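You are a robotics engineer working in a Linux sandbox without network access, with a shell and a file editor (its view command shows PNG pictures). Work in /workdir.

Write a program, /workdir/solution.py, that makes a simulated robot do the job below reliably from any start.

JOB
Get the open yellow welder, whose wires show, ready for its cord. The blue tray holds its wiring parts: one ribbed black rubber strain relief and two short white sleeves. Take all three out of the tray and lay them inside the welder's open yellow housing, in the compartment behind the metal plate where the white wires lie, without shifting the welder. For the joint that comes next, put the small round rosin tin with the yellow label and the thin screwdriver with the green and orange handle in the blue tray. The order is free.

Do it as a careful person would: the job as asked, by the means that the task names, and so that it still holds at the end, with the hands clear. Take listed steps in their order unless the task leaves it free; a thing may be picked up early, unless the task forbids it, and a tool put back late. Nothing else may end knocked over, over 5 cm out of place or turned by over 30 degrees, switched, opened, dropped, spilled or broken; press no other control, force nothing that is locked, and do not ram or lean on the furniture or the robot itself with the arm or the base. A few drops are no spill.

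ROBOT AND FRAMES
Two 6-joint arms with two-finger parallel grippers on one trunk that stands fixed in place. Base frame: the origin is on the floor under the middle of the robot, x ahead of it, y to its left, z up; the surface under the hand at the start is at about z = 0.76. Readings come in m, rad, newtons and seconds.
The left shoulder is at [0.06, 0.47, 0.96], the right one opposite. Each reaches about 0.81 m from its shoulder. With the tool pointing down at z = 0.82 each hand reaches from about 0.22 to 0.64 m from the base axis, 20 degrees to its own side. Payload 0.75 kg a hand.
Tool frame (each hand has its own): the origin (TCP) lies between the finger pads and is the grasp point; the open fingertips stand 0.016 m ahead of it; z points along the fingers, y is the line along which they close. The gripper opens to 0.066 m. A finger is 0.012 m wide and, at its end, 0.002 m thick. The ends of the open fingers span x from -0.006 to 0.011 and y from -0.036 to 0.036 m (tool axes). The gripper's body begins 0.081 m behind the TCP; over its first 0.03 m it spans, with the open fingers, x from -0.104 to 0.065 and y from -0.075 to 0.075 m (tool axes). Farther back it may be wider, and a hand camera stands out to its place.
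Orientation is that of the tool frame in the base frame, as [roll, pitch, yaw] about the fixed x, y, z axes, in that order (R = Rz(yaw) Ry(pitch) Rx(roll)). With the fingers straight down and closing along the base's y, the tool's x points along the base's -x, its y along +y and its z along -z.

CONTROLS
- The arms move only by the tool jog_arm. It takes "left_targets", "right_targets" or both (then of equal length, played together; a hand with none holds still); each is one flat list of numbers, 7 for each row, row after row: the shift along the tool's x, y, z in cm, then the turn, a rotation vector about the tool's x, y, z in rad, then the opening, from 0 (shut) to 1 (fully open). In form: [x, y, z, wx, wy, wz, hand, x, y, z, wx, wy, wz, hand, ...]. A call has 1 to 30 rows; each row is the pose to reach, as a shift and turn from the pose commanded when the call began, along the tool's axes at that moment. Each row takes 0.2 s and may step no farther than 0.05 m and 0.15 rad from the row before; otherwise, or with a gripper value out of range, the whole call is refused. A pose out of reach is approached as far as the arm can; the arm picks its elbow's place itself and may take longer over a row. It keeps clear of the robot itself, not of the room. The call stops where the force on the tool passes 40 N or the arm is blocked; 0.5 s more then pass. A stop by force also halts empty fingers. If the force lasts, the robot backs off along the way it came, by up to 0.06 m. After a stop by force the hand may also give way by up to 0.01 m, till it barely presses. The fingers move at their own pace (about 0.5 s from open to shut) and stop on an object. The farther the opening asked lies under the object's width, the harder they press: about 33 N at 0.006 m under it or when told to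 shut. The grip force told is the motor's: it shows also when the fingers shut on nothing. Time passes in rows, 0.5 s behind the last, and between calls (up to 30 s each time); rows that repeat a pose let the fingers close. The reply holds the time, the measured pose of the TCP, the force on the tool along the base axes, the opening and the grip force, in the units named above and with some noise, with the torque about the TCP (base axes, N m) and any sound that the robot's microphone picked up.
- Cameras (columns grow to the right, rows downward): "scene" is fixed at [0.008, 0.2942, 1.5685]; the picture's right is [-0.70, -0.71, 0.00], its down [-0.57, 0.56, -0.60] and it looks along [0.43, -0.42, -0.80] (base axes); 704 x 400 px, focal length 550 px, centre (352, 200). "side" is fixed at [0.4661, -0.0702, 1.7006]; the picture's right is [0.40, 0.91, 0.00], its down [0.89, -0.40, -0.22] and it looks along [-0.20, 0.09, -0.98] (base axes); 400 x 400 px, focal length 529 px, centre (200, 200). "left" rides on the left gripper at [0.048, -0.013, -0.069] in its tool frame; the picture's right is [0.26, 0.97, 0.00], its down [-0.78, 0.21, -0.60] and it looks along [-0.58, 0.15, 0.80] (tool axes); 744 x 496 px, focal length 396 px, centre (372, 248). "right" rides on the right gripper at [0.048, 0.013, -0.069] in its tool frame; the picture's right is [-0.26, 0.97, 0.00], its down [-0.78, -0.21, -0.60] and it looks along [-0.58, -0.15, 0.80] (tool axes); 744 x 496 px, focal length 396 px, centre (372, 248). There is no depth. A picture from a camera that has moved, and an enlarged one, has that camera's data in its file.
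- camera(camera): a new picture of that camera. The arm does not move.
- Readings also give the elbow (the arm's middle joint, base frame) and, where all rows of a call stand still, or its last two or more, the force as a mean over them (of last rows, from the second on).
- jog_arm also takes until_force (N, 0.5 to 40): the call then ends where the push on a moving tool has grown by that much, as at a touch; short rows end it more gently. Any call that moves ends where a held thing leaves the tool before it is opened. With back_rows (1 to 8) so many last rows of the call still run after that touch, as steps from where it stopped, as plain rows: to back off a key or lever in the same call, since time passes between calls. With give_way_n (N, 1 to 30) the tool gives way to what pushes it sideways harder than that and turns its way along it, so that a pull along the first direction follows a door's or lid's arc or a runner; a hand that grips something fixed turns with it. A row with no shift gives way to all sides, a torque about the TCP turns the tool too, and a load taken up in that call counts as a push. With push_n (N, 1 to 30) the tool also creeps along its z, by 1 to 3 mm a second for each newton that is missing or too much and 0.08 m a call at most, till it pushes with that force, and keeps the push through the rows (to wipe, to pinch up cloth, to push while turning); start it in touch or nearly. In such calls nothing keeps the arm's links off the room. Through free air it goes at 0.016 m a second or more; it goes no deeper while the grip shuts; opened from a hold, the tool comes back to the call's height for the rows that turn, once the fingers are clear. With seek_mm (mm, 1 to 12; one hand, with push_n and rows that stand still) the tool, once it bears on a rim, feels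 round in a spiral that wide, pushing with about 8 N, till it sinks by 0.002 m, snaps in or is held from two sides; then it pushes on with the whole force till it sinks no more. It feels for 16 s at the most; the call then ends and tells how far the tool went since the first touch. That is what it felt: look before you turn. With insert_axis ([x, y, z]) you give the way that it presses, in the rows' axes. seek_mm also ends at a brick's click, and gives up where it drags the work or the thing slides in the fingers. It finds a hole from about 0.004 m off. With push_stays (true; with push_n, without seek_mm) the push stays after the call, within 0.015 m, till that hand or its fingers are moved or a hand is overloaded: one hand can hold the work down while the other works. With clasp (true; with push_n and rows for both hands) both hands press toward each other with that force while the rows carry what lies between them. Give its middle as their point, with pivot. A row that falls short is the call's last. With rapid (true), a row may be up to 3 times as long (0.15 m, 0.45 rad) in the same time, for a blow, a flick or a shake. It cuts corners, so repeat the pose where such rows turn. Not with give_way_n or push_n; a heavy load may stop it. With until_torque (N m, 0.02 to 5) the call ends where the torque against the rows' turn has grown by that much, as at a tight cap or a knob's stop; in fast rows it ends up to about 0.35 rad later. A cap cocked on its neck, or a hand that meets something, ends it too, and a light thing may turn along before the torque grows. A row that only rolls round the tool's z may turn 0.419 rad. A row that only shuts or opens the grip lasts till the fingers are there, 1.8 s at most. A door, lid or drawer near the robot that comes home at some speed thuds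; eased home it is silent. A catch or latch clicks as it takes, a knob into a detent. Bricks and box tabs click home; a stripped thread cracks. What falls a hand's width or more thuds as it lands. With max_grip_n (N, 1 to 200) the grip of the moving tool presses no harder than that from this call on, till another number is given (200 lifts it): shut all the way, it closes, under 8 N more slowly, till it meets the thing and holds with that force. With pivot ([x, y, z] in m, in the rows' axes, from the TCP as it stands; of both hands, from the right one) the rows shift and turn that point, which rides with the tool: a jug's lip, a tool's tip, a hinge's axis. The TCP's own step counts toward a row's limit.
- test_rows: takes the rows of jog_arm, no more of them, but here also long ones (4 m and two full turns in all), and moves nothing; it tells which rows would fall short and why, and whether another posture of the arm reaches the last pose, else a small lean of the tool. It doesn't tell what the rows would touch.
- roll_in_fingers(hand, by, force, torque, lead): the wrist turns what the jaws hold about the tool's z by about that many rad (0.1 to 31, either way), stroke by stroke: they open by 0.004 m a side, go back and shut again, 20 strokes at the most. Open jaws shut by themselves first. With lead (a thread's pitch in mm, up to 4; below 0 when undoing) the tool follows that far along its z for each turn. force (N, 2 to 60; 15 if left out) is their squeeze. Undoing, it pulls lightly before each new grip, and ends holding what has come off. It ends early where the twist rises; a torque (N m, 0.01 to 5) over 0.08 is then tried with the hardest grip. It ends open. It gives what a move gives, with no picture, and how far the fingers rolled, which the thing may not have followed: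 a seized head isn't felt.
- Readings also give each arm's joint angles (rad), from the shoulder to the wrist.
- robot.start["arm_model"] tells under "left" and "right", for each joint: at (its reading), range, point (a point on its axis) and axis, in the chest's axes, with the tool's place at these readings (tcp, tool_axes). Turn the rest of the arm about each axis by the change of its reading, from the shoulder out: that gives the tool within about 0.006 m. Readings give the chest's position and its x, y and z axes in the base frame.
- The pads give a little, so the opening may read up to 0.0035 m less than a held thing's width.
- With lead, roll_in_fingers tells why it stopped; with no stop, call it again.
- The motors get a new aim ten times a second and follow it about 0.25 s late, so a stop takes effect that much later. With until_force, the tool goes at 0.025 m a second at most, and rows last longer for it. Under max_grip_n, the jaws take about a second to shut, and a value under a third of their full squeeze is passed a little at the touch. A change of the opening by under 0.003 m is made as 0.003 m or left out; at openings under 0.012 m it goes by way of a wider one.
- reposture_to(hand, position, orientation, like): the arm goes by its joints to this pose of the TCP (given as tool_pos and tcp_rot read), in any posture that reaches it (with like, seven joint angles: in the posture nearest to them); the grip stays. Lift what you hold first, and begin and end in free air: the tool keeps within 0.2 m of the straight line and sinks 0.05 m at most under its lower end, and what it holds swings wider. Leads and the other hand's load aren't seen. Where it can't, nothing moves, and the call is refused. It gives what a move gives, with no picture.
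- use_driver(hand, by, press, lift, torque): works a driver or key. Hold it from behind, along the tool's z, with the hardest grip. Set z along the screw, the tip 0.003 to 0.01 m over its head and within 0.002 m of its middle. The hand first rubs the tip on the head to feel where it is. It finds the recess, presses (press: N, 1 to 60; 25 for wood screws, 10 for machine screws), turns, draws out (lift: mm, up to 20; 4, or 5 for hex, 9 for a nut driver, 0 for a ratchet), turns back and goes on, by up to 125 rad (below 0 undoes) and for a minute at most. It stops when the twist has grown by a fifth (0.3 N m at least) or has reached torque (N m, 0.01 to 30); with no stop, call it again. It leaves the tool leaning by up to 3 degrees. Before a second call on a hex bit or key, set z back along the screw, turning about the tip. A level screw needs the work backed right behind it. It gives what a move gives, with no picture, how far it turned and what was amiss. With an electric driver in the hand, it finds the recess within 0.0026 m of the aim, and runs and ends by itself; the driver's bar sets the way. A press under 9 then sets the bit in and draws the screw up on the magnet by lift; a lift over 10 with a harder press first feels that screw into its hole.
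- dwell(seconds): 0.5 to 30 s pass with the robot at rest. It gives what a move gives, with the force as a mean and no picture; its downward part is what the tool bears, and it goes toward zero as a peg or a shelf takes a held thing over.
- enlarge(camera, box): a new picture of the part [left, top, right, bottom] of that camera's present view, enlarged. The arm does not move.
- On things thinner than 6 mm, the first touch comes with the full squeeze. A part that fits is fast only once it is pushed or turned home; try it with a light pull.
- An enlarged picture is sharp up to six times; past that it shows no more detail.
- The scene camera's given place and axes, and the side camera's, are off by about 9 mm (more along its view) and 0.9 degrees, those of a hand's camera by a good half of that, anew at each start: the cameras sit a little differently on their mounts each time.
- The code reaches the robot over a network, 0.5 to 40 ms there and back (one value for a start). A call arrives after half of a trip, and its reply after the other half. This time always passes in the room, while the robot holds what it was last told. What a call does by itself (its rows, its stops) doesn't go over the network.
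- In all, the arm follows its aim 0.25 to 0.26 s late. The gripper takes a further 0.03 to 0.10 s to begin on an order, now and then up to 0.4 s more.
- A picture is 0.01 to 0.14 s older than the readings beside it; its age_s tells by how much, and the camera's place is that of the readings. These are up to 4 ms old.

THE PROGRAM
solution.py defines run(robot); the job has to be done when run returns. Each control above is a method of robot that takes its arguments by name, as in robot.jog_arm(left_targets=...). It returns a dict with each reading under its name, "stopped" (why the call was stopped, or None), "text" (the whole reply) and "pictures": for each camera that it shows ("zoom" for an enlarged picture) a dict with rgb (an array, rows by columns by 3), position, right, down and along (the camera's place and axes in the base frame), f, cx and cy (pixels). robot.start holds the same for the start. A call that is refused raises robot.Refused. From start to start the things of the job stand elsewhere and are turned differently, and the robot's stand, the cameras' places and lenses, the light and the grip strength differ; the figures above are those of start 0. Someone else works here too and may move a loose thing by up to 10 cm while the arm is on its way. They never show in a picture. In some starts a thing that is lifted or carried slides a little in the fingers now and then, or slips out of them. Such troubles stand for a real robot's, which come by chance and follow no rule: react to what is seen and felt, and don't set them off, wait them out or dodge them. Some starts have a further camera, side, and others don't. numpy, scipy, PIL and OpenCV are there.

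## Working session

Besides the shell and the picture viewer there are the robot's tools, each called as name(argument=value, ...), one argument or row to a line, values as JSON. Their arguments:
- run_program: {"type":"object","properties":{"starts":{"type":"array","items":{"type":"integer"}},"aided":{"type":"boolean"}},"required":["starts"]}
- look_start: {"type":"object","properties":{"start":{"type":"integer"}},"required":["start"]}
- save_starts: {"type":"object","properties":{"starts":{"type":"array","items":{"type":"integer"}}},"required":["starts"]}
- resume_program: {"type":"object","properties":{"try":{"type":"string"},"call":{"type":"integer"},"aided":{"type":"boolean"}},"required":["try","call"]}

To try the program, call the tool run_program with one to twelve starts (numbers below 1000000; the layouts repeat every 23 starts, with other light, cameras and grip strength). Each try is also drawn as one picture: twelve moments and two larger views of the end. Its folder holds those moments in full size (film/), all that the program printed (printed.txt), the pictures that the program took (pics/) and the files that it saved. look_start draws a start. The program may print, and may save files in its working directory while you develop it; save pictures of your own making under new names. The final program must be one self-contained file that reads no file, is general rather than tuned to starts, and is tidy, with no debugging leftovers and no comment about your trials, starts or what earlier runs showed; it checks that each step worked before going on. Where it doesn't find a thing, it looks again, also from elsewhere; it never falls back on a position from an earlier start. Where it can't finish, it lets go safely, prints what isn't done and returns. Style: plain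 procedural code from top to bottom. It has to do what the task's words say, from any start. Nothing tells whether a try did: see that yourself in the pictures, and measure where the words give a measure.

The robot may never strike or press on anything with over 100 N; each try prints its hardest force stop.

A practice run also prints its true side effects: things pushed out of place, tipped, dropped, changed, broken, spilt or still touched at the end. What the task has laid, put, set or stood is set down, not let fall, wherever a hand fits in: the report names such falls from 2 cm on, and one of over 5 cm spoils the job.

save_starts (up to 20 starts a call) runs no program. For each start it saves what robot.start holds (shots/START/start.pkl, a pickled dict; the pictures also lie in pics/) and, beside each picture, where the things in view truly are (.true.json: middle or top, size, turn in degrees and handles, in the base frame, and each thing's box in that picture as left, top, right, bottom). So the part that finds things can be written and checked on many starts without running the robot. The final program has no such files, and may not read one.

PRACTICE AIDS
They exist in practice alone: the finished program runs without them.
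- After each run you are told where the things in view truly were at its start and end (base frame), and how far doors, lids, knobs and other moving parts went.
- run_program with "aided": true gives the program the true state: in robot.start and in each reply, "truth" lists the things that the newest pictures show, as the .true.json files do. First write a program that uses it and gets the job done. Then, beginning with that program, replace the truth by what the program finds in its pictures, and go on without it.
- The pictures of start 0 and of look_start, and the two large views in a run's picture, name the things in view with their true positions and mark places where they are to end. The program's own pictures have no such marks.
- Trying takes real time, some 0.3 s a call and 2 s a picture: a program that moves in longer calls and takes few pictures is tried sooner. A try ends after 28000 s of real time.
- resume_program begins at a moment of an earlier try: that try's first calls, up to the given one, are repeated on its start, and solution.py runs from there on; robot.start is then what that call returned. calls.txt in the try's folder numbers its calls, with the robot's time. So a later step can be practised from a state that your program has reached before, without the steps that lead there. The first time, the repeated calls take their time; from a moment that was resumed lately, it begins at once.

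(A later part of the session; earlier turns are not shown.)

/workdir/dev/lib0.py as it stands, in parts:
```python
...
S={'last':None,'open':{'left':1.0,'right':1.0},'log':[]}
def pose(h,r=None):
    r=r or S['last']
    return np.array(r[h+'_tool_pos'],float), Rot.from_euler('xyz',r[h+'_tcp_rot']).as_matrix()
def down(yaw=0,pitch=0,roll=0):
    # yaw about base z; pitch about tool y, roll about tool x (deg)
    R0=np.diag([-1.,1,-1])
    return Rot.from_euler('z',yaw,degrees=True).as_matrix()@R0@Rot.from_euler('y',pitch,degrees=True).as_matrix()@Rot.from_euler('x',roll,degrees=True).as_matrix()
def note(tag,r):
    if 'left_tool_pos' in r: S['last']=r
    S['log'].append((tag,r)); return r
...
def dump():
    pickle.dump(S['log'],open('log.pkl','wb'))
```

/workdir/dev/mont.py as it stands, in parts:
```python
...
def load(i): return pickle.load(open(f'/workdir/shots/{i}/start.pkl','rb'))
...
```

run_program(
  starts=[2],
  aided=true,
)

```text
start 2: the program ran to its end; ended at 17 s after 23 calls; force stops 0; side effects: none; picture: runs/003_start2/film.png
truly, at the start (base frame, m): spare strain relief middle [0.32, 0.03, 0.772], turned -90.0 degrees; open welder middle [0.423, 0.113, 0.786], turned -90.0 degrees; insulating sleeve middle [0.32, 0.06, 0.766], turned 0.0 degrees; insulating sleeve middle [0.32, 0.085, 0.766], turned 0.0 degrees; rosin tin middle [0.34, 0.19, 0.77], turned -90.0 degrees; parts tray middle [0.315, 0.059, 0.772], turned -90.0 degrees; small screwdriver middle [0.448, -0.192, 0.766], turned 28.0 degrees; rosin tin lid middle [0.34, 0.19, 0.779], turned -90.0 degrees; heater plate middle [0.597, -0.159, 0.771], turned -92.0 degrees; short screw middle [0.585, 0.16, 0.762], turned 20.0 degrees; housing cover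 middle [0.648, 0.194, 0.808], turned -86.0 degrees; heater plate middle [0.666, -0.177, 0.771], turned -91.0 degrees; closed welder middle [0.644, 0.268, 0.786], turned -86.0 degrees; short screw middle [0.61, 0.44, 0.762], turned 160.0 degrees; short screw middle [0.58, -0.405, 0.762], turned -70.0 degrees
truly, at the end (base frame, m): spare strain relief middle [0.32, 0.03, 0.772], turned -90.0 degrees; open welder middle [0.423, 0.113, 0.786], turned -90.0 degrees; insulating sleeve middle [0.32, 0.06, 0.766], turned 0.0 degrees; insulating sleeve middle [0.32, 0.085, 0.766], turned 0.0 degrees; rosin tin middle [0.34, 0.19, 0.77], turned -90.0 degrees; parts tray middle [0.315, 0.059, 0.772], turned -90.0 degrees; small screwdriver middle [0.448, -0.192, 0.766], turned 28.0 degrees; rosin tin lid middle [0.34, 0.19, 0.779], turned -90.0 degrees; short screw middle [0.585, 0.16, 0.762], turned 20.0 degrees; short screw middle [0.58, -0.405, 0.762], turned -70.0 degrees; closed welder middle [0.644, 0.268, 0.786], turned -86.0 degrees; heater plate middle [0.597, -0.159, 0.771], turned -92.0 degrees; long-nose pliers middle [0.664, -0.367, 0.766], turned -35.0 degrees; pliers handle middle [0.66, -0.33, 0.766], turned to 0.0 degrees (shut 0.0, open 28.0); housing cover middle [0.717, 0.028, 0.773], turned -82.0 degrees; heater plate middle [0.666, -0.177, 0.771], turned -91.0 degrees
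truly, parts that move: pliers handle turns from 0 (shut) to 28 (open) degrees: 0 at the start, 0 to 0 on the way, 0 at the end
 'truth', 'pictures']) {'position': array([0.9833, 0.0621, 1.3772]), 'right': array([-0.0979,  0.9952,  0.    ]), 'down': array([ 0.5741,  0.0565, -0.8169]), 'along': array([-0.8129, -0.08  , -0.5768]), 'f': 5233.3, 'cx': -800.4, 'cy': -571.4, 'age_s': 0.044, 'rgb': (400, 704, 3)}
dict_keys(['stopped', 'text', '6.67 times; it has an f, cx and cy of its own', 'truth', 'pictures']) {'position': array([0.9833, 0.0621, 1.3772]), 'right': array([-0.0979,  0.9952,  0.    ]), 'down': array([ 0.5741,  0.0565, -0.8169]), 'along': array([-0.8129, -0.08  , -0.5768]), 'f': 3663.3, 'cx': 1265.3, 'cy': -600.0, 'age_s': 0.021, 'rgb': (400, 704, 3)}
move right t 2.0 err [ 1.8  2.4 -4.1] [-0.2052  0.8596 -0.0897] F [13.0, 8.9, 3.3] gap 0.0661 0.0 None []
time: 2.0
left_tool_pos: [0.3628, 0.2094, 1.0471]
left_tcp_rot: [3.134, -0.005, 3.14]
left_wrist_force: [6.9, -6.1, 6.3]
left_torque: [0.23, 0.36, -0.01]
left_finger_gap: 0.0661
left_grasp_force: 0.0
left_joint angles: [0.712, 0.143, 0.0, 1.433, -0.002, 1.576, 0.71]
left_elbow: [0.1371, 0.4039, 1.2479]
right_tool_pos: [0.3518, -0.2976, 0.9959]
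right_tcp_rot: [-3.138, -0.015, 3.14]
right_wrist_force: [13.0, 8.9, 3.3]
right_torque: [-0.28, 0.29, -0.01]
right_finger_gap: 0.0661
right_grasp_force: 0.0
right_joint angles: [0.531, -0.033, 0.0, 1.827, 0.005, 1.363, 0.531]
right_elbow: [0.103, -0.445, 1.262]
right joints allow a turn about the tool's z of: [2.443, -3.491]
chest position: [-0.0002, 0.0001, 0.96]
chest axes: [[1.0, 0.0, 0.0], [0.0, 1.0, 0.0], [0.0, 0.0, 1.0]]
move left t 3.9 err [-1.5  3.8  2.3] [ 0.6071  0.286  -0.0928] F [-13.2, 17.3, -1.5] gap 0.0661 0.1 None []
move left t 4.8 err [ 1.  -0.2  1.2] [-0.3207 -0.2862 -0.0921] F [-7.7, 11.0, 1.4] gap 0.0661 0.0 None []
move left t 6.2 err [-1.1 -1.8 -1.3] [-0.034   0.1146  0.0913] F [-16.2, 16.7, 0.1] gap 0.0661 0.1 None []
move left t 7.1 err [ 0.7 -0.7 -1.3] [-0.034   0.1146  0.0913] F [-8.5, 9.6, 1.2] gap 0.0661 0.0 None []
move left t 8.4 err [-8.1  0.1  0.7] [ -0.351  -12.983    0.1172] F [-11.9, 10.4, 1.2] gap 0.0661 0.0 None []
move left t 10.6 err [ -2.2   4.2 -19.5] [1.7384 1.5719 0.3604] F [13.1, -18.7, -5.1] gap 0.0661 0.0 None []
move left t 13.1 err [-0.6 -4.2 19.9] [-1.6839 -1.2912 -0.1121] F [-20.5, 20.0, -2.7] gap 0.0661 0.0 None []
move left t 15.4 err [  2.1   4.6 -16.1] [ 1.5266  0.9117 -0.3899] F [12.6, -17.5, -4.3] gap 0.0661 0.0 None []
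move left t 16.9 err [-2.2 -4.7  3.9] [-0.3202 -0.1153  0.2628] F [11.6, -12.4, -4.9] gap 0.0661 0.1 None []
```

```bash
cd /workdir; ls runs/003_start2 runs/003_start2/pics runs/003_start2/film | head -80 | tr '\n' ' '; head -c 1200 runs/003_start2/printed.txt; python3 - <<'E'
import pickle,numpy as np,cv2
L=pickle.load(open('/workdir/runs/003_start2/log.pkl','rb'))
z=[r['pictures']['zoom']['rgb'] for t,r in L if t=='zoom']
print([a.shape for a in z])
z=[cv2.resize(a,(704,400)) for a in z]
cv2.imwrite('/workdir/view/a.png',np.vstack([np.hstack(z[:2]),np.hstack(z[2:])])[...,::-1])
c=[r['pictures']['left']['rgb'] for t,r in L if t=='cam']
c=[c[i] for i in (1,3,5,6,7,8)]
cv2.imwrite('/workdir/view/b.png',np.vstack([np.hstack(c[k:k+2]) for k in (0,2,4)])[...,::-1])
E
```

```text
runs/003_start2: calls.txt film film.png log.pkl pics printed.txt solution.py  runs/003_start2/film: 00_0s.png 01_0s.png 02_6s.png 03_6s.png 04_6s.png 05_6s.png 06_13s.png 07_13s.png 08_13s.png 09_13s.png 10_17s.png 11_17s.png  runs/003_start2/pics: 000_left.json 000_left.png 000_right.json 000_right.png 000_scene.json 000_scene.png 000_side.json 000_side.png 001_zoom.json 001_zoom.png 002_zoom.json 002_zoom.png 003_zoom.json 003_zoom.png 004_zoom.json 004_zoom.png 007_left.json 007_left.png 009_left.json 009_left.png 012_left.json 012_left.png 014_left.json 014_left.png 016_left.json 016_left.png 018_left.json 018_left.png 021_left.json 021_left.png 023_left.json 023_left.png 025_left.json 025_left.png dict_keys(['stopped', 'text', 'time', 'left_tool_pos', 'left_tcp_rot', 'left_wrist_force', 'left_torque', 'left_finger_gap', 'left_grasp_force', 'left_joint angles', 'left_elbow', 'right_tool_pos', 'right_tcp_rot', 'right_wrist_force', 'right_torque', 'right_finger_gap', 'right_grasp_force', 'right_joint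 angles', 'right_elbow', 'chest position', 'chest axes', 'truth', 'pictures', 'arm_model'])
[{'name': 'spare strain relief', 'centre': [0.32, 0.03, 0.772], 'size': [0.044, 0.014, 0.016], 'yaw': -90.0, 'tilt': 0, 'foot_top_z': [0.764, 0.78]}, {'name': 'open welder', 'centre': [0.423, 0.113, 0.786], 'size': [0.301, 0.121, 0.052], 'yaw': -90.0, 'tilt': 7, 'foot_top_z': [0.742, 0.829]}, {'name
dict_keys(['stopped', 'text', '3.70 times; it has an f, cx and cy of its own', 'truth', 'pictures']) {'position': array([0.9833, 0.0621, 1.3772]), 'right': array([-0.0979,  0.9952,  0.    ]), 'down': array([ 0.5741,  0.0565, -0.8169]), 'along': array([-0.8129, -0.08  , -0.5768]), 'f': 2035.2, 'cx': 81.6, 'cy': -218.5, 'age_s': 0.024, 'rgb': (400, 704, 3)}
dict_keys(['stopped', 'text', '6.06 times; it has an f, cx and cy of its own', 'truth', 'pictures']) {'position': array([0.9833, 0.0621, 1.3772][(400, 704, 3), (400, 704, 3), (400, 704, 3), (400, 704, 3)]
```

View /workdir/view/a.png

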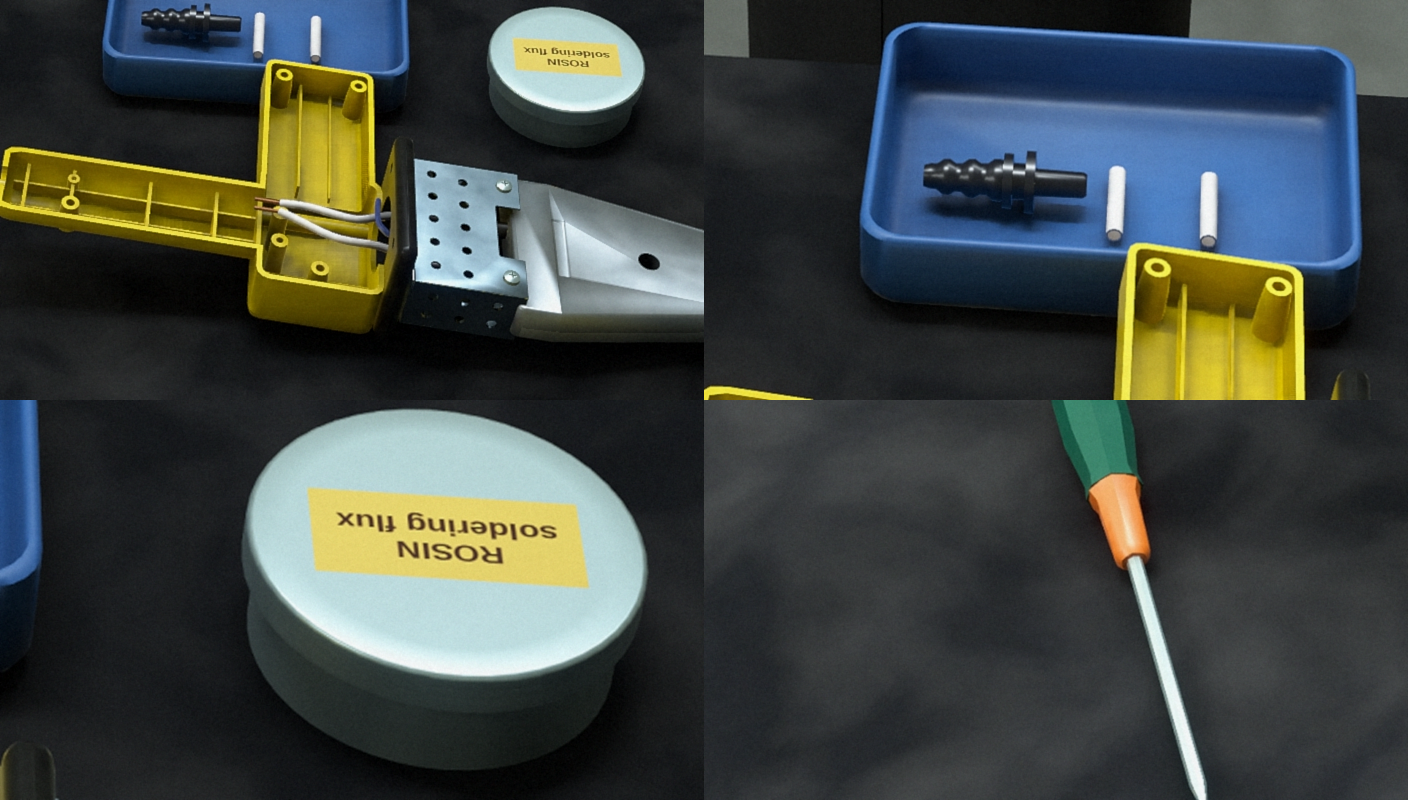

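View /workdir/view/b.png

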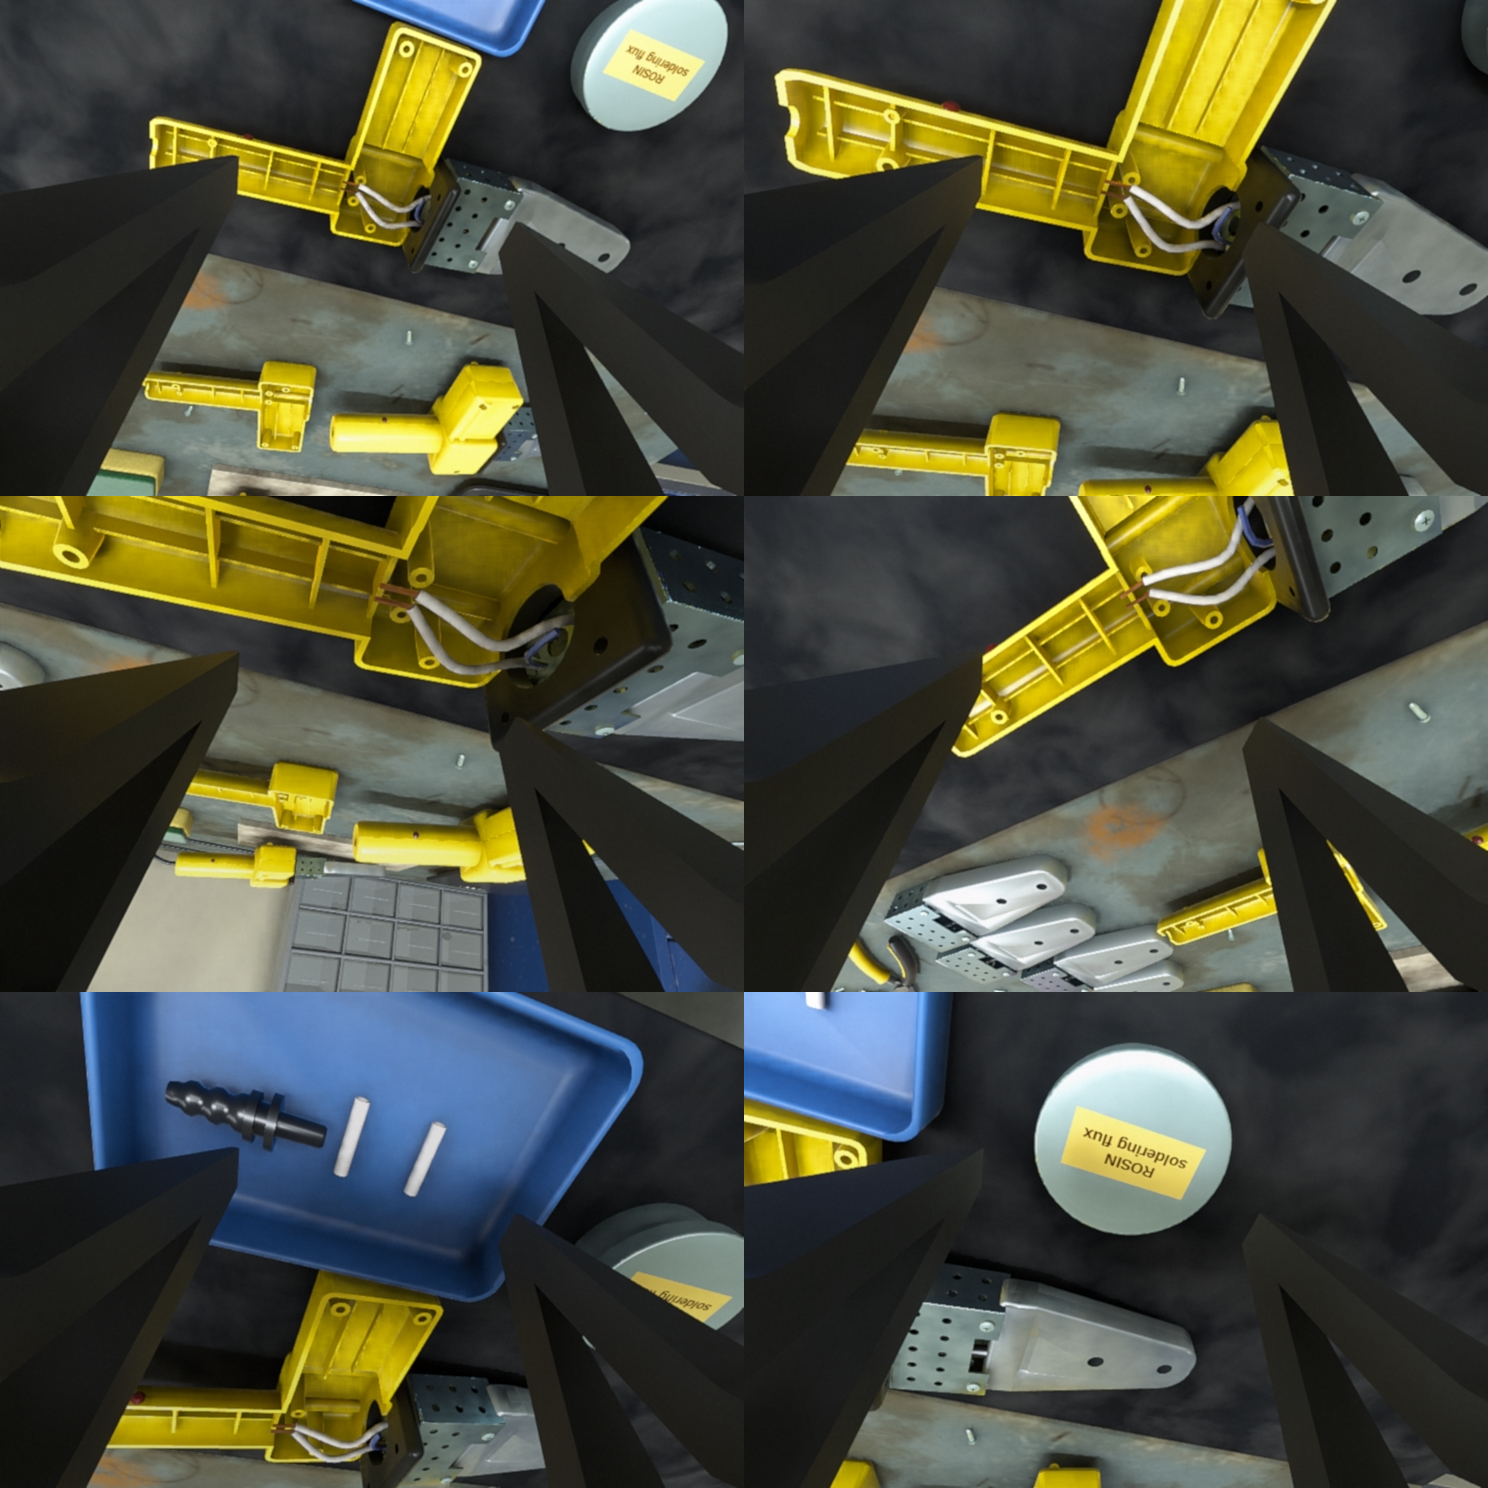

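```bash
cd /workdir; cat > dev/lib1.py <<'E'
CMD={}
def init_cmd(r):
    for h in ('left','right'): CMD[h]=pose(h,r)
def cmove(robot,h,p,R,op=None,step=0.035,rstep=0.12,hold=0,tag='move',quiet=False,**kw):
    p0,R0=CMD[h]
    d=R0.T@(np.array(p)-p0); w=Rot.from_matrix(R0.T@R).as_rotvec()
    n=int(max(1,np.ceil(np.linalg.norm(d)/step),np.ceil(np.linalg.norm(w)/rstep)))
    if op is not None: S['open'][h]=op
    rows=[]
    for i in list(range(1,n+1))+[n]*hold:
        rows+=list(d*100*i/n)+list(w*i/n)+[S['open'][h]]
    r=robot.jog_arm(**{h+'_targets':[float(x) for x in rows]},**kw)
    CMD[h]=(np.array(p,float),R)
    r['cmd']=dict(CMD)
    note(tag,r)
    p1,R1=pose(h)
    if not quiet: print(tag,h,'t',r['time'],'err',((p1-p)*1000).round(1),np.degrees(Rot.from_matrix(R1@R.T).as_rotvec()).round(1),'F',r[h+'_wrist_force'],'gap',r[h+'_finger_gap'],r[h+'_grasp_force'],r['stopped'])
    return r
def dwell(robot,s):
    r=robot.dwell(seconds=s); r['cmd']=dict(CMD); return note('dwell',r)
E
cat > dev/e2.py <<'E'
def run(robot):
    note('start',robot.start); init_cmd(robot.start)
    dwell(robot,1); dwell(robot,5)
    cmove(robot,'right',[0.35,-0.3,1.0],down(),quiet=True)
    c=np.array([0.38,0.06,0.87])
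    rng=np.random.default_rng(0)
    cmove(robot,'left',c,down(),quiet=True)
    for s in (0.5,1,2,5,10): dwell(robot,s)
    for ax in range(3):
        e=np.eye(3)[ax]
        for k in [3,6,9,12,15,18,21,18,15,12,9,6,3,0,-3,-6,-9,-12]:
            cmove(robot,'left',c+e*k/1000,down(),tag='ax%d'%ax,quiet=True)
        cmove(robot,'left',c,down(),quiet=True)
    for i in range(25):
        cmove(robot,'left',c+rng.uniform(-1,1,3)*[0.06,0.08,0.03],down(rng.uniform(-60,60),rng.uniform(-10,10),rng.uniform(-10,10)),tag='rnd',quiet=True)
        dwell(robot,1)
    cmove(robot,'left',c,down(),quiet=True)
    for p in (10,20,30,40):
        w=Rot.from_matrix(down().T@down(0,p)).as_rotvec()
        print(p,robot.test_rows(left_targets=[0,0,0,*map(float,w),1])['text'])
    dump()
E
cat dev/lib0.py dev/lib1.py dev/e2.py > solution.py
```

```text
(no output)
```

run_program(
  starts=[2],
  aided=false,
)

```text
start 2: the program ran to its end; ended at 161 s after 121 calls; force stops 0; side effects: none; picture: runs/004_start2/film.png
truly, at the start (base frame, m): spare strain relief middle [0.32, 0.03, 0.772], turned -90.0 degrees; open welder middle [0.423, 0.113, 0.786], turned -90.0 degrees; insulating sleeve middle [0.32, 0.06, 0.766], turned 0.0 degrees; insulating sleeve middle [0.32, 0.085, 0.766], turned 0.0 degrees; rosin tin middle [0.34, 0.19, 0.77], turned -90.0 degrees; parts tray middle [0.315, 0.059, 0.772], turned -90.0 degrees; small screwdriver middle [0.448, -0.192, 0.766], turned 28.0 degrees; rosin tin lid middle [0.34, 0.19, 0.779], turned -90.0 degrees; heater plate middle [0.597, -0.159, 0.771], turned -92.0 degrees; short screw middle [0.585, 0.16, 0.762], turned 20.0 degrees; housing cover middle [0.648, 0.194, 0.808], turned -86.0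 degrees; heater plate middle [0.666, -0.177, 0.771], turned -91.0 degrees; closed welder middle [0.644, 0.268, 0.786], turned -86.0 degrees; short screw middle [0.61, 0.44, 0.762], turned 160.0 degrees; short screw middle [0.58, -0.405, 0.762], turned -70.0 degrees
truly, at the end (base frame, m): spare strain relief middle [0.32, 0.03, 0.772], turned -90.0 degrees; open welder middle [0.423, 0.113, 0.786], turned -90.0 degrees; insulating sleeve middle [0.32, 0.06, 0.766], turned 0.0 degrees; insulating sleeve middle [0.32, 0.085, 0.766], turned 0.0 degrees; rosin tin middle [0.34, 0.19, 0.77], turned -90.0 degrees; parts tray middle [0.315, 0.059, 0.772], turned -90.0 degrees; small screwdriver middle [0.448, -0.192, 0.766], turned 28.0 degrees; rosin tin lid middle [0.34, 0.19, 0.779], turned -90.0 degrees; short screw middle [0.585, 0.16, 0.762], turned 20.0 degrees; short screw middle [0.58, -0.405, 0.762], turned -70.0 degrees; heater plate middle [0.597, -0.159, 0.771], turned -92.0 degrees; housing cover middle [0.648, 0.194, 0.808], turned -86.0 degrees; long-nose pliers middle [0.664, -0.367, 0.766], turned -35.0 degrees; housing cover middle [0.717, 0.028, 0.773], turned -82.0 degrees; pliers handle middle [0.66, -0.33, 0.766], turned to 0.0 degrees (shut 0.0, open 28.0); heater plate middle [0.666, -0.177, 0.771], turned -91.0 degrees
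truly, parts that move: pliers handle turns from 0 (shut) to 28 (open) degrees: 0 at the start, 0 to 0 on the way, 0 at the end
10 every row is in reach
20 every row is in reach
30 every row is in reach
40 every row is in reach
```

```bash
cd /workdir; cat > dev/kin.py <<'E'
import numpy as np
from scipy.spatial.transform import Rotation as Rot
J6=[0,1,3,4,5,6]
class Arm:
    def __init__(s,start,h):
        m=start['arm_model'][h]; o=np.array(start['chest position']); A=np.array(start['chest axes']).T
        A=np.eye(3); o=np.array([0,0,o[2]])
        s.at=np.array(m['at'])[J6]; s.pt=np.array(m['point'])[J6]@A.T+o
        ax=np.array(m['axis'])[J6]@A.T; s.ax=ax/np.linalg.norm(ax,axis=1)[:,None]
        s.tcp=A@np.array(m['tcp'])+o; s.R=Rot.from_matrix(A@np.array(m['tool_axes']).T).as_matrix()
        s.rng=np.array(m['range'])[J6]
    def fk(s,q):
        R=np.eye(3); t=np.zeros(3); P=[];A=[]
        for i in range(6):
            P.append(R@s.pt[i]+t); A.append(R@s.ax[i])
            Ri=Rot.from_rotvec(s.ax[i]*(q[i]-s.at[i])).as_matrix()
            t=t+R@(s.pt[i]-Ri@s.pt[i]); R=R@Ri
        p=R@s.tcp+t; P=np.array(P);A=np.array(A)
        return p,R@s.R,np.vstack([np.cross(A,p-P).T,A.T])
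    def ik(s,p,R,q):
        q=np.array(q,float)
        for it in range(40):
            p0,R0,J=s.fk(q); e=np.r_[p-p0,Rot.from_matrix(R@R0.T).as_rotvec()]
            if np.abs(e).max()<1e-7: break
            d=np.linalg.solve(J.T@J+1e-6*np.eye(6),J.T@e); q+=d*min(1,0.4/np.abs(d).max())
        return q
E
python3 - <<'E'
import sys; sys.path.insert(0,'/workdir/dev')
from kin import *; import pickle
np.set_printoptions(precision=1,suppress=True,linewidth=200)
L=pickle.load(open('/workdir/runs/004_start2/log.pkl','rb'))
a=Arm(L[0][1],'left')
for k,(t,r) in enumerate(L[1:]):
    if k>66 and k<105: continue
    q=np.array(r['left_joint angles'])[J6]; p=np.array(r['left_tool_pos']); R=Rot.from_euler('xyz',r['left_tcp_rot']).as_matrix()
    pf,Rf,J=a.fk(q); qm=a.ik(p,R,q); qc=a.ik(*r['cmd']['left'],q)
    tau=J.T@np.r_[r['left_wrist_force'],r['left_torque']]
    print(t,r['time'],'e',(p-r['cmd']['left'][0])*1e3,'dq',(qc-qm)*1e3,'tau',tau, 'fk',(pf-p)*1e3 if k%10==0 else '')
E
```

```text
dwell 1.6 e [ 0.3 -0.3  0. ] dq [-0.7  0.6 -0.7  1.2  3.1 -0.7] tau [ 0.  -1.4 -3.5  0.1 -1.5  0. ] fk [ 0.  -0.2  0. ]
dwell 7.0 e [ 0.3 -0.3  0. ] dq [-0.7  0.6 -0.7  1.2  3.1 -0.7] tau [-0.  -1.2 -3.4  0.1 -1.5  0. ] fk 
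move 8.8 e [ 0.3 -0.3  0. ] dq [-0.7  0.6 -0.7  1.2  3.1 -0.7] tau [ 0.1 -1.1 -3.1  0.1 -1.4 -0. ] fk 
move 10.7 e [-1.4  4.9  3.4] dq [  2.8  19.2 -22.8   2.3   0.8   1.8] tau [ 0.   2.   6.2  0.   4.5 -0. ] fk 
dwell 11.7 e [-1.1  4.2  2.8] dq [  1.9  16.7 -20.4   4.    2.1   0.3] tau [-0.4  1.5  5.6 -0.1  4.3 -0. ] fk 
dwell 13.2 e [-1.1  4.2  2.8] dq [  1.9  16.7 -20.4   4.    2.1   0.3] tau [ 0.3  1.8  5.8  0.1  4.2 -0. ] fk 
dwell 15.7 e [-1.1  4.2  2.8] dq [  1.9  16.7 -20.4   4.    2.1   0.3] tau [-0.4  1.7  6.2 -0.2  4.6 -0. ] fk 
dwell 21.2 e [-1.1  4.2  2.8] dq [  1.9  16.7 -20.4   4.    2.1   0.3] tau [-0.2  1.5  5.7 -0.   4.3  0. ] fk 
dwell 31.7 e [-1.1  4.1  2.8] dq [  1.7  16.4 -19.9   4.    1.9   0.2] tau [ 0.1  1.6  6.   0.   4.6 -0. ] fk 
ax0 32.4 e [-1.6  1.1  2.8] dq [ -1.8  14.5 -16.5   1.8   7.9  -2.9] tau [0.2 2.3 6.3 0.1 4.  0. ] fk 
ax0 33.1 e [-1.6  0.6  2.2] dq [ -3.3  10.  -10.5   4.5   3.1  -6.2] tau [0.2 2.  6.2 0.3 4.1 0.1] fk [ 0.1 -0.2  0.1]
ax0 33.8 e [-2.1  0.1  2.3] dq [ -4.6   9.8 -10.    4.5   2.8  -7.5] tau [0.7 2.4 6.3 0.4 4.  0.1] fk 
ax0 34.5 e [-2.2  0.5  3.3] dq [ -4.   12.  -10.4   3.6   0.5  -6.6] tau [-0.3  2.2  6.3  0.   4.1  0.1] fk 
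ax0 35.2 e [-2.4  0.5  2.8] dq [ -4.5  12.5 -13.2   4.4   3.4  -7.3] tau [-0.1  2.3  6.4  0.1  4.2  0.1] fk 
ax0 36.0 e [-1.5 -0.2  3.1] dq [-4.   8.6 -5.   4.4 -0.9 -6.7] tau [0.3 2.7 6.6 0.3 4.2 0.1] fk 
ax0 36.7 e [-1.9  0.   3.2] dq [-4.3 10.4 -8.   4.4  0.3 -7. ] tau [0.4 1.6 6.1 0.3 4.3 0.1] fk 
ax0 37.4 e [1.1 0.  3.2] dq [ 0.   2.7  6.   4.4 -6.  -2.7] tau [-0.4 -1.   0.4 -0.   0.9  0. ] fk 
ax0 38.1 e [ 1.7 -0.1  1.4] dq [ 0.9 -4.2 12.6  4.  -9.9 -0.5] tau [-0.6 -2.8 -3.6 -0.1 -1.6  0. ] fk 
ax0 38.8 e [ 0.4  0.6 -3.4] dq [ -0.3 -10.8   7.9   4.5  -7.2  -0.9] tau [-0.1 -1.8 -4.2  0.  -2.5 -0. ] fk 
ax0 39.5 e [ 1.1  0.9 -6.3] dq [  1.5 -18.5  12.    3.2  -8.4   0.3] tau [-0.2 -2.2 -5.1  0.  -3.1 -0. ] fk 
ax0 40.2 e [ -0.1   2.1 -10.8] dq [  0.9 -25.5   8.9   4.1  -9.1   0.2] tau [-0.1 -1.2 -5.6  0.  -4.  -0. ] fk [-0.3 -0.5 -0.3]
ax0 41.0 e [  0.2   2.  -13.9] dq [  1.3 -32.4  10.5   3.6  -6.7   1. ] tau [-0.8 -0.5 -5.3 -0.2 -4.1  0. ] fk 
ax0 41.7 e [ -0.3   2.3 -15.6] dq [  1.2 -35.6  10.1   2.9  -7.4   0.1] tau [-0.5 -1.3 -6.5 -0.1 -4.6 -0. ] fk 
ax0 42.5 e [  0.6   2.5 -15.9] dq [  2.8 -37.4  12.2   2.9  -7.6   1.8] tau [-0.6 -0.7 -6.3 -0.1 -4.7 -0. ] fk 
ax0 43.2 e [  1.1   2.9 -15.6] dq [  3.6 -38.2  14.4   4.  -10.6   2.2] tau [-0.3 -0.6 -6.4 -0.  -4.8 -0. ] fk 
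ax0 43.9 e [  0.9   3.2 -15.5] dq [  3.7 -36.7  11.8   3.8  -9.6   2.4] tau [-0.  -1.4 -6.9  0.1 -4.8  0. ] fk 
ax0 44.6 e [  0.4   3.  -14.9] dq [  3.3 -34.3   9.3   2.4  -7.9   2.3] tau [-0.4 -0.5 -6.1 -0.  -4.6 -0. ] fk 
move 45.3 e [-2.   1.  -5.3] dq [-3.3 -8.3 -3.4  3.9 -1.2 -6. ] tau [-0.   2.8  4.9  0.2  2.6  0.1] fk 
ax1 46.0 e [ 0.2 -0.4 -4.8] dq [ -2.2 -15.9  12.    5.6  -7.9  -5.5] tau [ 0.  -1.1 -2.7  0.2 -1.7  0.1] fk 
ax1 46.7 e [-0.5  0.2 -9.2] dq [ -2.4 -25.6  14.    5.1 -10.8  -5.5] tau [ 0.3 -0.8 -5.3  0.2 -3.7  0.1] fk 
ax1 47.4 e [ -1.    0.3 -13.1] dq [ -2.7 -35.1  17.3   4.1 -13.   -5.4] tau [ 0.6 -0.4 -5.6  0.4 -4.2  0.1] fk [-0.8 -0.1  0.2]
ax1 48.1 e [ -2.    0.6 -13.7] dq [ -3.8 -33.8  12.5   4.1 -10.8  -6.5] tau [ 0.2 -0.9 -6.4  0.2 -4.6  0.1] fk 
ax1 48.9 e [ -2.    0.8 -14.3] dq [ -3.7 -34.   10.5   4.2  -8.6  -6.4] tau [ 0.3 -0.9 -6.4  0.2 -4.5  0. ] fk 
ax1 49.6 e [ -1.5   0.9 -14.5] dq [ -2.8 -35.1  11.5   4.4  -8.5  -5.7] tau [ 0.6 -0.6 -6.2  0.3 -4.4  0. ] fk 
ax1 50.3 e [ -2.3   0.7 -13.9] dq [ -4.3 -33.1   9.7   4.5  -8.8  -7.2] tau [-0.1 -0.2 -5.8  0.1 -4.3  0.1] fk 
ax1 51.0 e [ -1.9   3.1 -13.2] dq [ -0.5 -25.1  -2.    4.   -2.9  -3.3] tau [ 0.   3.5  2.9  0.1  0.5 -0. ] fk 
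ax1 51.7 e [-0.7  3.3 -9.9] dq [  1.2 -16.9  -4.7   4.8   0.1  -0.9] tau [-0.7  3.6  4.1 -0.2  1.4 -0. ] fk 
ax1 52.4 e [ 0.6  2.3 -4.9] dq [ 1.9 -9.7  0.1  5.1 -2.7 -0.3] tau [ 0.2  3.   4.9  0.1  2.4 -0. ] fk 
ax1 53.1 e [ 0.8  2.6 -1.8] dq [ 2.8 -0.4 -5.7  4.3  0.9  0.8] tau [-0.3  2.7  5.5 -0.   3.   0. ] fk 
ax1 53.8 e [0.9 2.  2.1] dq [ 2.5  6.5 -4.4  3.5 -1.5  0.8] tau [-0.7  1.9  5.9 -0.2  3.7  0. ] fk 
ax1 54.5 e [0.9 2.  2.5] dq [ 2.1  8.5 -6.6  4.5  0.8  0.2] tau [-0.6  2.2  6.2 -0.1  3.9 -0. ] fk [-0.1  0.1  0. ]
ax1 55.2 e [1.  2.5 2.6] dq [ 2.8  9.9 -8.8  4.5  1.6  0.9] tau [-0.1  2.1  6.3  0.1  4.  -0. ] fk 
ax1 56.0 e [1.5 2.  2.8] dq [ 3.   7.5 -4.   4.5 -1.   1.1] tau [-0.2  2.4  6.4  0.   4.   0. ] fk 
ax1 56.7 e [0.5 1.6 2.9] dq [ 1.   8.8 -6.   4.5 -0.3 -0.9] tau [-0.1  1.8  6.2  0.   4.2 -0. ] fk 
ax1 57.4 e [0.7 1.  2.8] dq [ 0.6  6.4 -2.1  4.5 -1.8 -1.2] tau [-0.3  2.2  6.5 -0.   4.3  0. ] fk 
ax1 58.1 e [1.  1.5 2.9] dq [ 1.6  7.4 -3.5  4.5 -1.3 -0.2] tau [-0.6  2.2  6.4 -0.1  4.2 -0. ] fk 
move 58.8 e [ -0.8   0.  -10.7] dq [ -2.7 -27.9  13.3   4.1  -8.4  -5.4] tau [ 0.4 -1.  -5.5  0.3 -3.9  0.1] fk 
ax2 59.5 e [ -1.4   0.8 -14.6] dq [ -2.7 -32.4   7.7   4.1  -3.4  -5.4] tau [ 0.3  2.4  0.4  0.3 -1.   0. ] fk 
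ax2 60.2 e [ -2.    1.7 -17.5] dq [ -2.5 -36.3   4.7   4.   -2.8  -5. ] tau [-0.   2.9  0.8  0.2 -1.   0.1] fk 
ax2 60.9 e [ -3.1   3.  -19.9] dq [ -2.9 -36.9  -2.9   4.7  -0.5  -5.5] tau [ 0.1  4.5  2.5  0.2 -0.3  0.1] fk 
ax2 61.7 e [ -3.4   3.  -20.8] dq [ -3.4 -36.8  -6.1   4.7   2.7  -5.9] tau [ 0.2  4.4  2.5  0.2 -0.2  0. ] fk [-0.3  0.4  0.2]
ax2 62.4 e [ -2.7   2.5 -20.4] dq [ -2.7 -38.3  -1.8   4.1   0.8  -5. ] tau [ 0.2  3.8  1.9  0.2 -0.5  0.1] fk 
ax2 63.1 e [ -2.6   2.4 -20. ] dq [ -3.1 -39.2   1.    5.3  -2.9  -5.7] tau [ 0.1  4.3  2.6  0.2 -0.1  0. ] fk 
ax2 63.8 e [ -2.7   2.4 -19.6] dq [ -2.6 -36.2  -2.8   3.5   0.5  -4.7] tau [ 0.3  3.5  1.1  0.2 -1.   0. ] fk 
ax2 64.5 e [ -2.7   2.5 -16.5] dq [ -2.4 -32.9   1.9   3.5  -7.6  -4.6] tau [ 0.7  1.6 -1.6  0.4 -1.9  0.1] fk 
ax2 65.2 e [ -1.6   1.3 -13.7] dq [ -2.3 -30.3   7.1   3.8  -7.6  -4.7] tau [ 0.6 -0.9 -5.   0.3 -3.6  0. ] fk 
ax2 65.9 e [ -1.4   1.3 -12.8] dq [ -2.1 -27.9   5.9   4.1  -6.   -4.7] tau [ 0.  -1.4 -5.8  0.1 -4.   0.1] fk 
ax2 66.6 e [ -1.    0.8 -10.3] dq [ -2.6 -24.1   7.7   5.5  -6.8  -5.6] tau [ 0.2 -1.5 -5.4  0.1 -3.6  0. ] fk 
ax2 67.3 e [-1.1  0.7 -8.9] dq [ -2.4 -21.6   8.    4.2  -8.1  -5.1] tau [-0.2 -1.6 -5.3  0.  -3.5  0. ] fk 
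ax2 68.1 e [-1.   0.7 -7.4] dq [ -2.7 -17.7   6.2   5.4  -6.7  -5.8] tau [-0.  -1.9 -5.2  0.1 -3.2  0. ] fk 
ax2 68.8 e [-0.7  0.1 -5. ] dq [ -2.4 -13.6   7.2   3.9  -6.6  -5.1] tau [ 0.1 -2.  -4.7  0.1 -2.7  0. ] fk [-0.4 -0.1 -0.2]
ax2 69.5 e [-0.6  0.  -3.5] dq [ -2.2 -10.8   7.3   3.5  -7.4  -4.8] tau [ 0.4 -2.  -4.2  0.2 -2.4  0.1] fk 
ax2 70.2 e [-0.6  0.  -1.7] dq [-2.3 -6.6  6.   3.9 -7.5 -5.1] tau [ 0.2 -2.3 -3.9  0.2 -1.9  0.1] fk 
ax2 70.9 e [-0.2 -0.5  1. ] dq [-2.8 -2.1  7.4  5.3 -8.5 -6. ] tau [ 0.2 -2.6 -4.   0.2 -1.8  0. ] fk 
ax2 71.6 e [ 0.7 -1.6  4. ] dq [ -2.5   0.6  13.    4.5 -11.   -5.5] tau [ 0.2 -3.2 -3.2  0.2 -1.   0.1] fk 
move 72.3 e [-1.1  0.9 -8. ] dq [ -2.1 -13.9  -2.8   3.9   3.6  -4.8] tau [ 0.1  0.6 -0.2  0.2 -0.7  0.1] fk 
rnd 74.6 e [1.4 1.1 1.5] dq [ -0.4   9.2 -11.5  10.1   7.9  -6.3] tau [ 0.6  3.9  7.3 -0.3  6.1  0. ] fk 
dwell 143.7 e [-51.7  23.    2.6] dq [ -27.5  112.2 -210.8  -68.4  -37.  -614.2] tau [-0.1  2.4  6.5  0.2  4.3  0. ] fk 
rnd 146.1 e [-36.2  -0.8  -7.4] dq [ -48.6  -54.    62.4  -34.8 -159.6 -618.5] tau [-0.1  1.6  2.2  0.2  1.4 -0. ] fk 
dwell 147.6 e [-36.2  -0.9  -7.4] dq [ -49.4  -53.1   60.9  -33.  -157.6 -621.7] tau [-0.3  2.9  4.7  0.2  2.7 -0. ] fk 
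rnd 149.1 e [-32.1  44.6   0.5] dq [  -3.9  238.7 -459.    28.2  163.9 -595.2] tau [-0.   2.8  6.5 -0.1  4.8  0. ] fk 
dwell 150.6 e [-31.9  44.4   0.3] dq [  -3.5  238.8 -459.7   27.4  166.3 -592.6] tau [ 0.3  2.   6.2 -0.   4.8 -0. ] fk 
rnd 151.7 e [-59.4  29.2 -12.2] dq [ -55.7  184.4 -384.9   16.1  169.6 -624.7] tau [-0.4 -0.3 -5.5 -0.1 -3.8 -0.1] fk [ 0.1  0.1 -0.2]
dwell 153.2 e [-59.6  29.7 -11.6] dq [ -54.9  188.3 -389.8   15.1  172.6 -627.5] tau [-0.  -0.2 -5.9  0.1 -4.1 -0.1] fk 
rnd 154.5 e [-44.7  41.4   2. ] dq [   8.5  401.8 -771.9  -48.4  353.2 -557.5] tau [1.1 2.4 6.4 0.  4.5 0. ] fk 
dwell 156.0 e [-44.5  41.1   2. ] dq [   8.7  400.4 -769.4  -49.4  352.1 -557.2] tau [ 0.9  3.3  7.2 -0.1  4.8 -0. ] fk 
rnd 157.6 e [-81.8  -6.7  -5.3] dq [-201.    29.6  -72.7  104.8 -114.6 -837.3] tau [-0.2  0.1 -5.3 -0.3 -3.3  0. ] fk 
dwell 159.1 e [-82.4  -5.8  -5.1] dq [-201.3   33.1  -77.8  105.1 -112.6 -834.9] tau [ 0.3  0.1 -5.  -0.1 -3.1  0. ] fk 
move 160.8 e [-47.1   8.9   2.8] dq [ -77.4   76.1 -128.8   30.5  -18.8 -679.5] tau [0.2 1.9 5.8 0.  3.4 0. ] fk 
```

```bash
cd /workdir; python3 - <<'E'
import sys; sys.path.insert(0,'/workdir/dev')
from kin import *; import pickle
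np.set_printoptions(precision=1,suppress=True,linewidth=200)
L=pickle.load(open('/workdir/runs/004_start2/log.pkl','rb'))
a=Arm(L[0][1],'left')
for k,(t,r) in enumerate(L[1:]):
    if not(k>65 and k<105) or t=='dwell': continue
    q=np.array(r['left_joint angles'])[J6]; p=np.array(r['left_tool_pos']); R=Rot.from_euler('xyz',r['left_tcp_rot']).as_matrix()
    pf,Rf,J=a.fk(q); qm=a.ik(p,R,q); qc=a.ik(*r['cmd']['left'],q)
    print(t,r['time'],'e',(p-r['cmd']['left'][0])*1e3,'dq',(qc-qm)*1e3,'qc',[round(float(x),2) for x in qc],r['stopped'],[x for x in r['text'].split('\n') if not x.startswith(('left_','right_','chest','time'))])
E
```

```text
rnd 74.6 e [1.4 1.1 1.5] dq [ -0.4   9.2 -11.5  10.1   7.9  -6.3] qc [0.88, 1.01, 0.66, 0.13, 1.6, -0.13] None ["left joints allow a turn about the tool's z of: [2.793, -3.142]"]
rnd 79.8 e [ -1.9  -0.1 -14.4] dq [ -4.4 -38.5  17.6   4.  -12.    2.1] qc [0.79, 0.71, 1.12, 0.13, 1.46, 1.67] None ["left joints allow a turn about the tool's z of: [4.712, -1.396]"]
rnd 83.7 e [-10.3  44.1  -1.7] dq [  42.8    9.4   -5.1  -31.9  -32.3 -570.6] qc [0.91, 1.15, 0.26, 0.04, 1.85, 0.24] None ['left hand out of reach, approached as far as the arm can: row 9 (row 9: the arm is stretched; short by 0.003 m and 0.035 rad)', "left joints allow a turn about the tool's z of: [3.84, -2.094]"]
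rnd 86.5 e [-36.4   1.8 -14.8] dq [ -59.3   10.4  -76.1    5.3    4.7 -653.4] qc [0.94, 0.73, 1.19, 0.06, 1.27, 0.13] None ["left joints allow a turn about the tool's z of: [3.84, -2.269]"]
rnd 91.7 e [-40.5  19.5 -19.1] dq [ -70.5   58.3 -168.3   83.9   10.1 -669.1] qc [0.89, 0.68, 1.08, 0.05, 1.31, 1.89] None ["left joints allow a turn about the tool's z of: [5.585, -0.349]"]
rnd 94.7 e [-40.5  25.2   2. ] dq [ -28.7  139.1 -259.5   -7.6   59.3 -620.1] qc [0.9, 0.87, 0.91, -0.0, 1.43, 1.36] None ["left joints allow a turn about the tool's z of: [4.887, -1.047]"]
rnd 98.1 e [-79.4  -5.4  -5.2] dq [-138.6   64.5 -135.4  -21.7  -39.6 -727.4] qc [0.85, 0.51, 1.39, -0.04, 1.29, 0.56] None ["left joints allow a turn about the tool's z of: [4.189, -1.745]"]
rnd 102.1 e [-33.   19.7   1.1] dq [ -36.2   36.4  -68.8   12.6 -101.6 -612.1] qc [0.96, 0.77, 1.04, -0.1, 1.31, 1.8] None ["left joints allow a turn about the tool's z of: [5.411, -0.524]"]
rnd 106.5 e [-63.3 -30.8 -10. ] dq [-105.   -62.2   57.3 -119.5 -102.8 -675.7] qc [0.96, 0.53, 1.4, -0.09, 1.39, 0.43] None ["left joints allow a turn about the tool's z of: [4.014, -1.92]"]
rnd 110.5 e [-12.8   5.1  -1.7] dq [  12.9  -75.9  133.3  -77.8 -148.8 -570.8] qc [1.03, 1.02, 0.56, -0.08, 1.72, 1.65] None ["left joints allow a turn about the tool's z of: [5.236, -0.698]"]
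rnd 113.5 e [-18.1  14.6 -19.9] dq [ -36.9  -57.4   36.5   62.4 -132.1 -645. ] qc [0.99, 0.76, 1.12, -0.04, 1.18, 1.17] None ["left joints allow a turn about the tool's z of: [4.712, -1.222]"]
rnd 117.5 e [-79.3 -22.6  -5.9] dq [-195.6   78.7 -151.3   34.    96.4 -795.8] qc [0.81, 0.46, 1.6, 0.16, 1.13, -0.09] None ["left joints allow a turn about the tool's z of: [3.665, -2.269]"]
rnd 120.8 e [-85.5  -8.3  -3.8] dq [-214.9  129.5 -217.   134.3  101.  -858. ] qc [0.75, 0.44, 1.62, 0.19, 1.03, 0.5] None ["left joints allow a turn about the tool's z of: [4.363, -1.571]"]
rnd 123.4 e [-55.9  38.9   2.5] dq [ -61.3  229.1 -398.    85.   135.6 -658.6] qc [0.81, 0.77, 0.97, 0.08, 1.34, 0.79] None ["left joints allow a turn about the tool's z of: [4.363, -1.571]"]
rnd 127.0 e [-63.8  -5.   -8.1] dq [-124.5  -33.9   19.8   -1.6 -188.2 -688.3] qc [0.94, 0.51, 1.45, -0.16, 1.15, 1.9] None ["left joints allow a turn about the tool's z of: [5.585, -0.349]"]
rnd 129.6 e [-98.2  26.2  -2.5] dq [-186.3  235.4 -404.1  231.   176.8 -892.9] qc [0.66, 0.56, 1.52, 0.23, 0.94, 1.31] None ["left joints allow a turn about the tool's z of: [5.236, -0.873]"]
rnd 132.4 e [-79.9 -28.6   7.5] dq [-174.6   46.6  -52.4  -42.1  -38.7 -747.9] qc [0.88, 0.42, 1.55, -0.01, 1.26, 1.56] None ["left joints allow a turn about the tool's z of: [5.236, -0.698]"]
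rnd 135.6 e [-91.1  16.1  -2.8] dq [-181.2  167.9 -289.9  166.4   54.7 -857.3] qc [0.73, 0.53, 1.52, 0.11, 0.98, 0.75] None ["left joints allow a turn about the tool's z of: [4.538, -1.396]"]
rnd 139.6 e [-57.  -29.1   3.9] dq [-105.6  -88.4  157.2  -89.8 -223.5 -656.3] qc [1.03, 0.51, 1.48, -0.18, 1.25, 0.09] None ["left joints allow a turn about the tool's z of: [3.665, -2.269]"]
rnd 142.2 e [-52.1  23.1   2.7] dq [ -28.2  114.3 -214.3  -68.   -35.  -615.2] qc [0.92, 0.83, 0.82, -0.15, 1.61, 0.0] None ["left joints allow a turn about the tool's z of: [3.665, -2.443]"]
```

```bash
cd /workdir; cat > dev/plot.py <<'E'
import numpy as np, cv2
def plot(series,path,w=1300,h=230,titles=None):
    ims=[]
    cols=[(200,0,0),(0,0,220),(0,150,0),(0,150,200),(150,0,150),(0,0,0)]
    for n,ss in enumerate(series):
        im=np.full((h,w,3),255,np.uint8)
        ss=[np.asarray(s,float) for s in ss]
        ss=[s if s.ndim==2 else np.c_[np.arange(len(s)),s] for s in ss]
        al=np.vstack(ss); lo=al.min(0); hi=al.max(0)+1e-9
        for k,s in enumerate(ss):
            u=np.c_[60+(s[:,0]-lo[0])/(hi[0]-lo[0])*(w-70),h-15-(s[:,1]-lo[1])/(hi[1]-lo[1])*(h-30)].astype(np.int32)
            cv2.polylines(im,[u],False,cols[k%6],1,cv2.LINE_AA)
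            for x in u: cv2.circle(im,tuple(int(a) for a in x),2,cols[k%6],-1)
        cv2.putText(im,'%.4g'%hi[1],(0,18),0,0.45,(0,0,0)); cv2.putText(im,'%.4g'%lo[1],(0,h-12),0,0.45,(0,0,0))
        if titles: cv2.putText(im,titles[n],(w//2,14),0,0.5,(0,0,0))
        cv2.line(im,(0,h-1),(w,h-1),(128,128,128)); ims.append(im)
    cv2.imwrite(path,np.vstack(ims))
E
python3 - <<'E'
import sys; sys.path.insert(0,'/workdir/dev')
from kin import *; import pickle; from plot import plot
L=pickle.load(open('/workdir/runs/004_start2/log.pkl','rb'))
a=Arm(L[0][1],'left'); Q=[];C=[]
for k,(t,r) in enumerate(L[4:67]):
    q=np.array(r['left_joint angles'])[J6]
    Q.append(q); C.append(a.ik(*r['cmd']['left'],q))
Q=np.array(Q);C=np.array(C)
plot([[Q[:,i],C[:,i]] for i in range(6)],'/workdir/view/a.png',w=1000,h=170)
E
```

```text
(no output)
```

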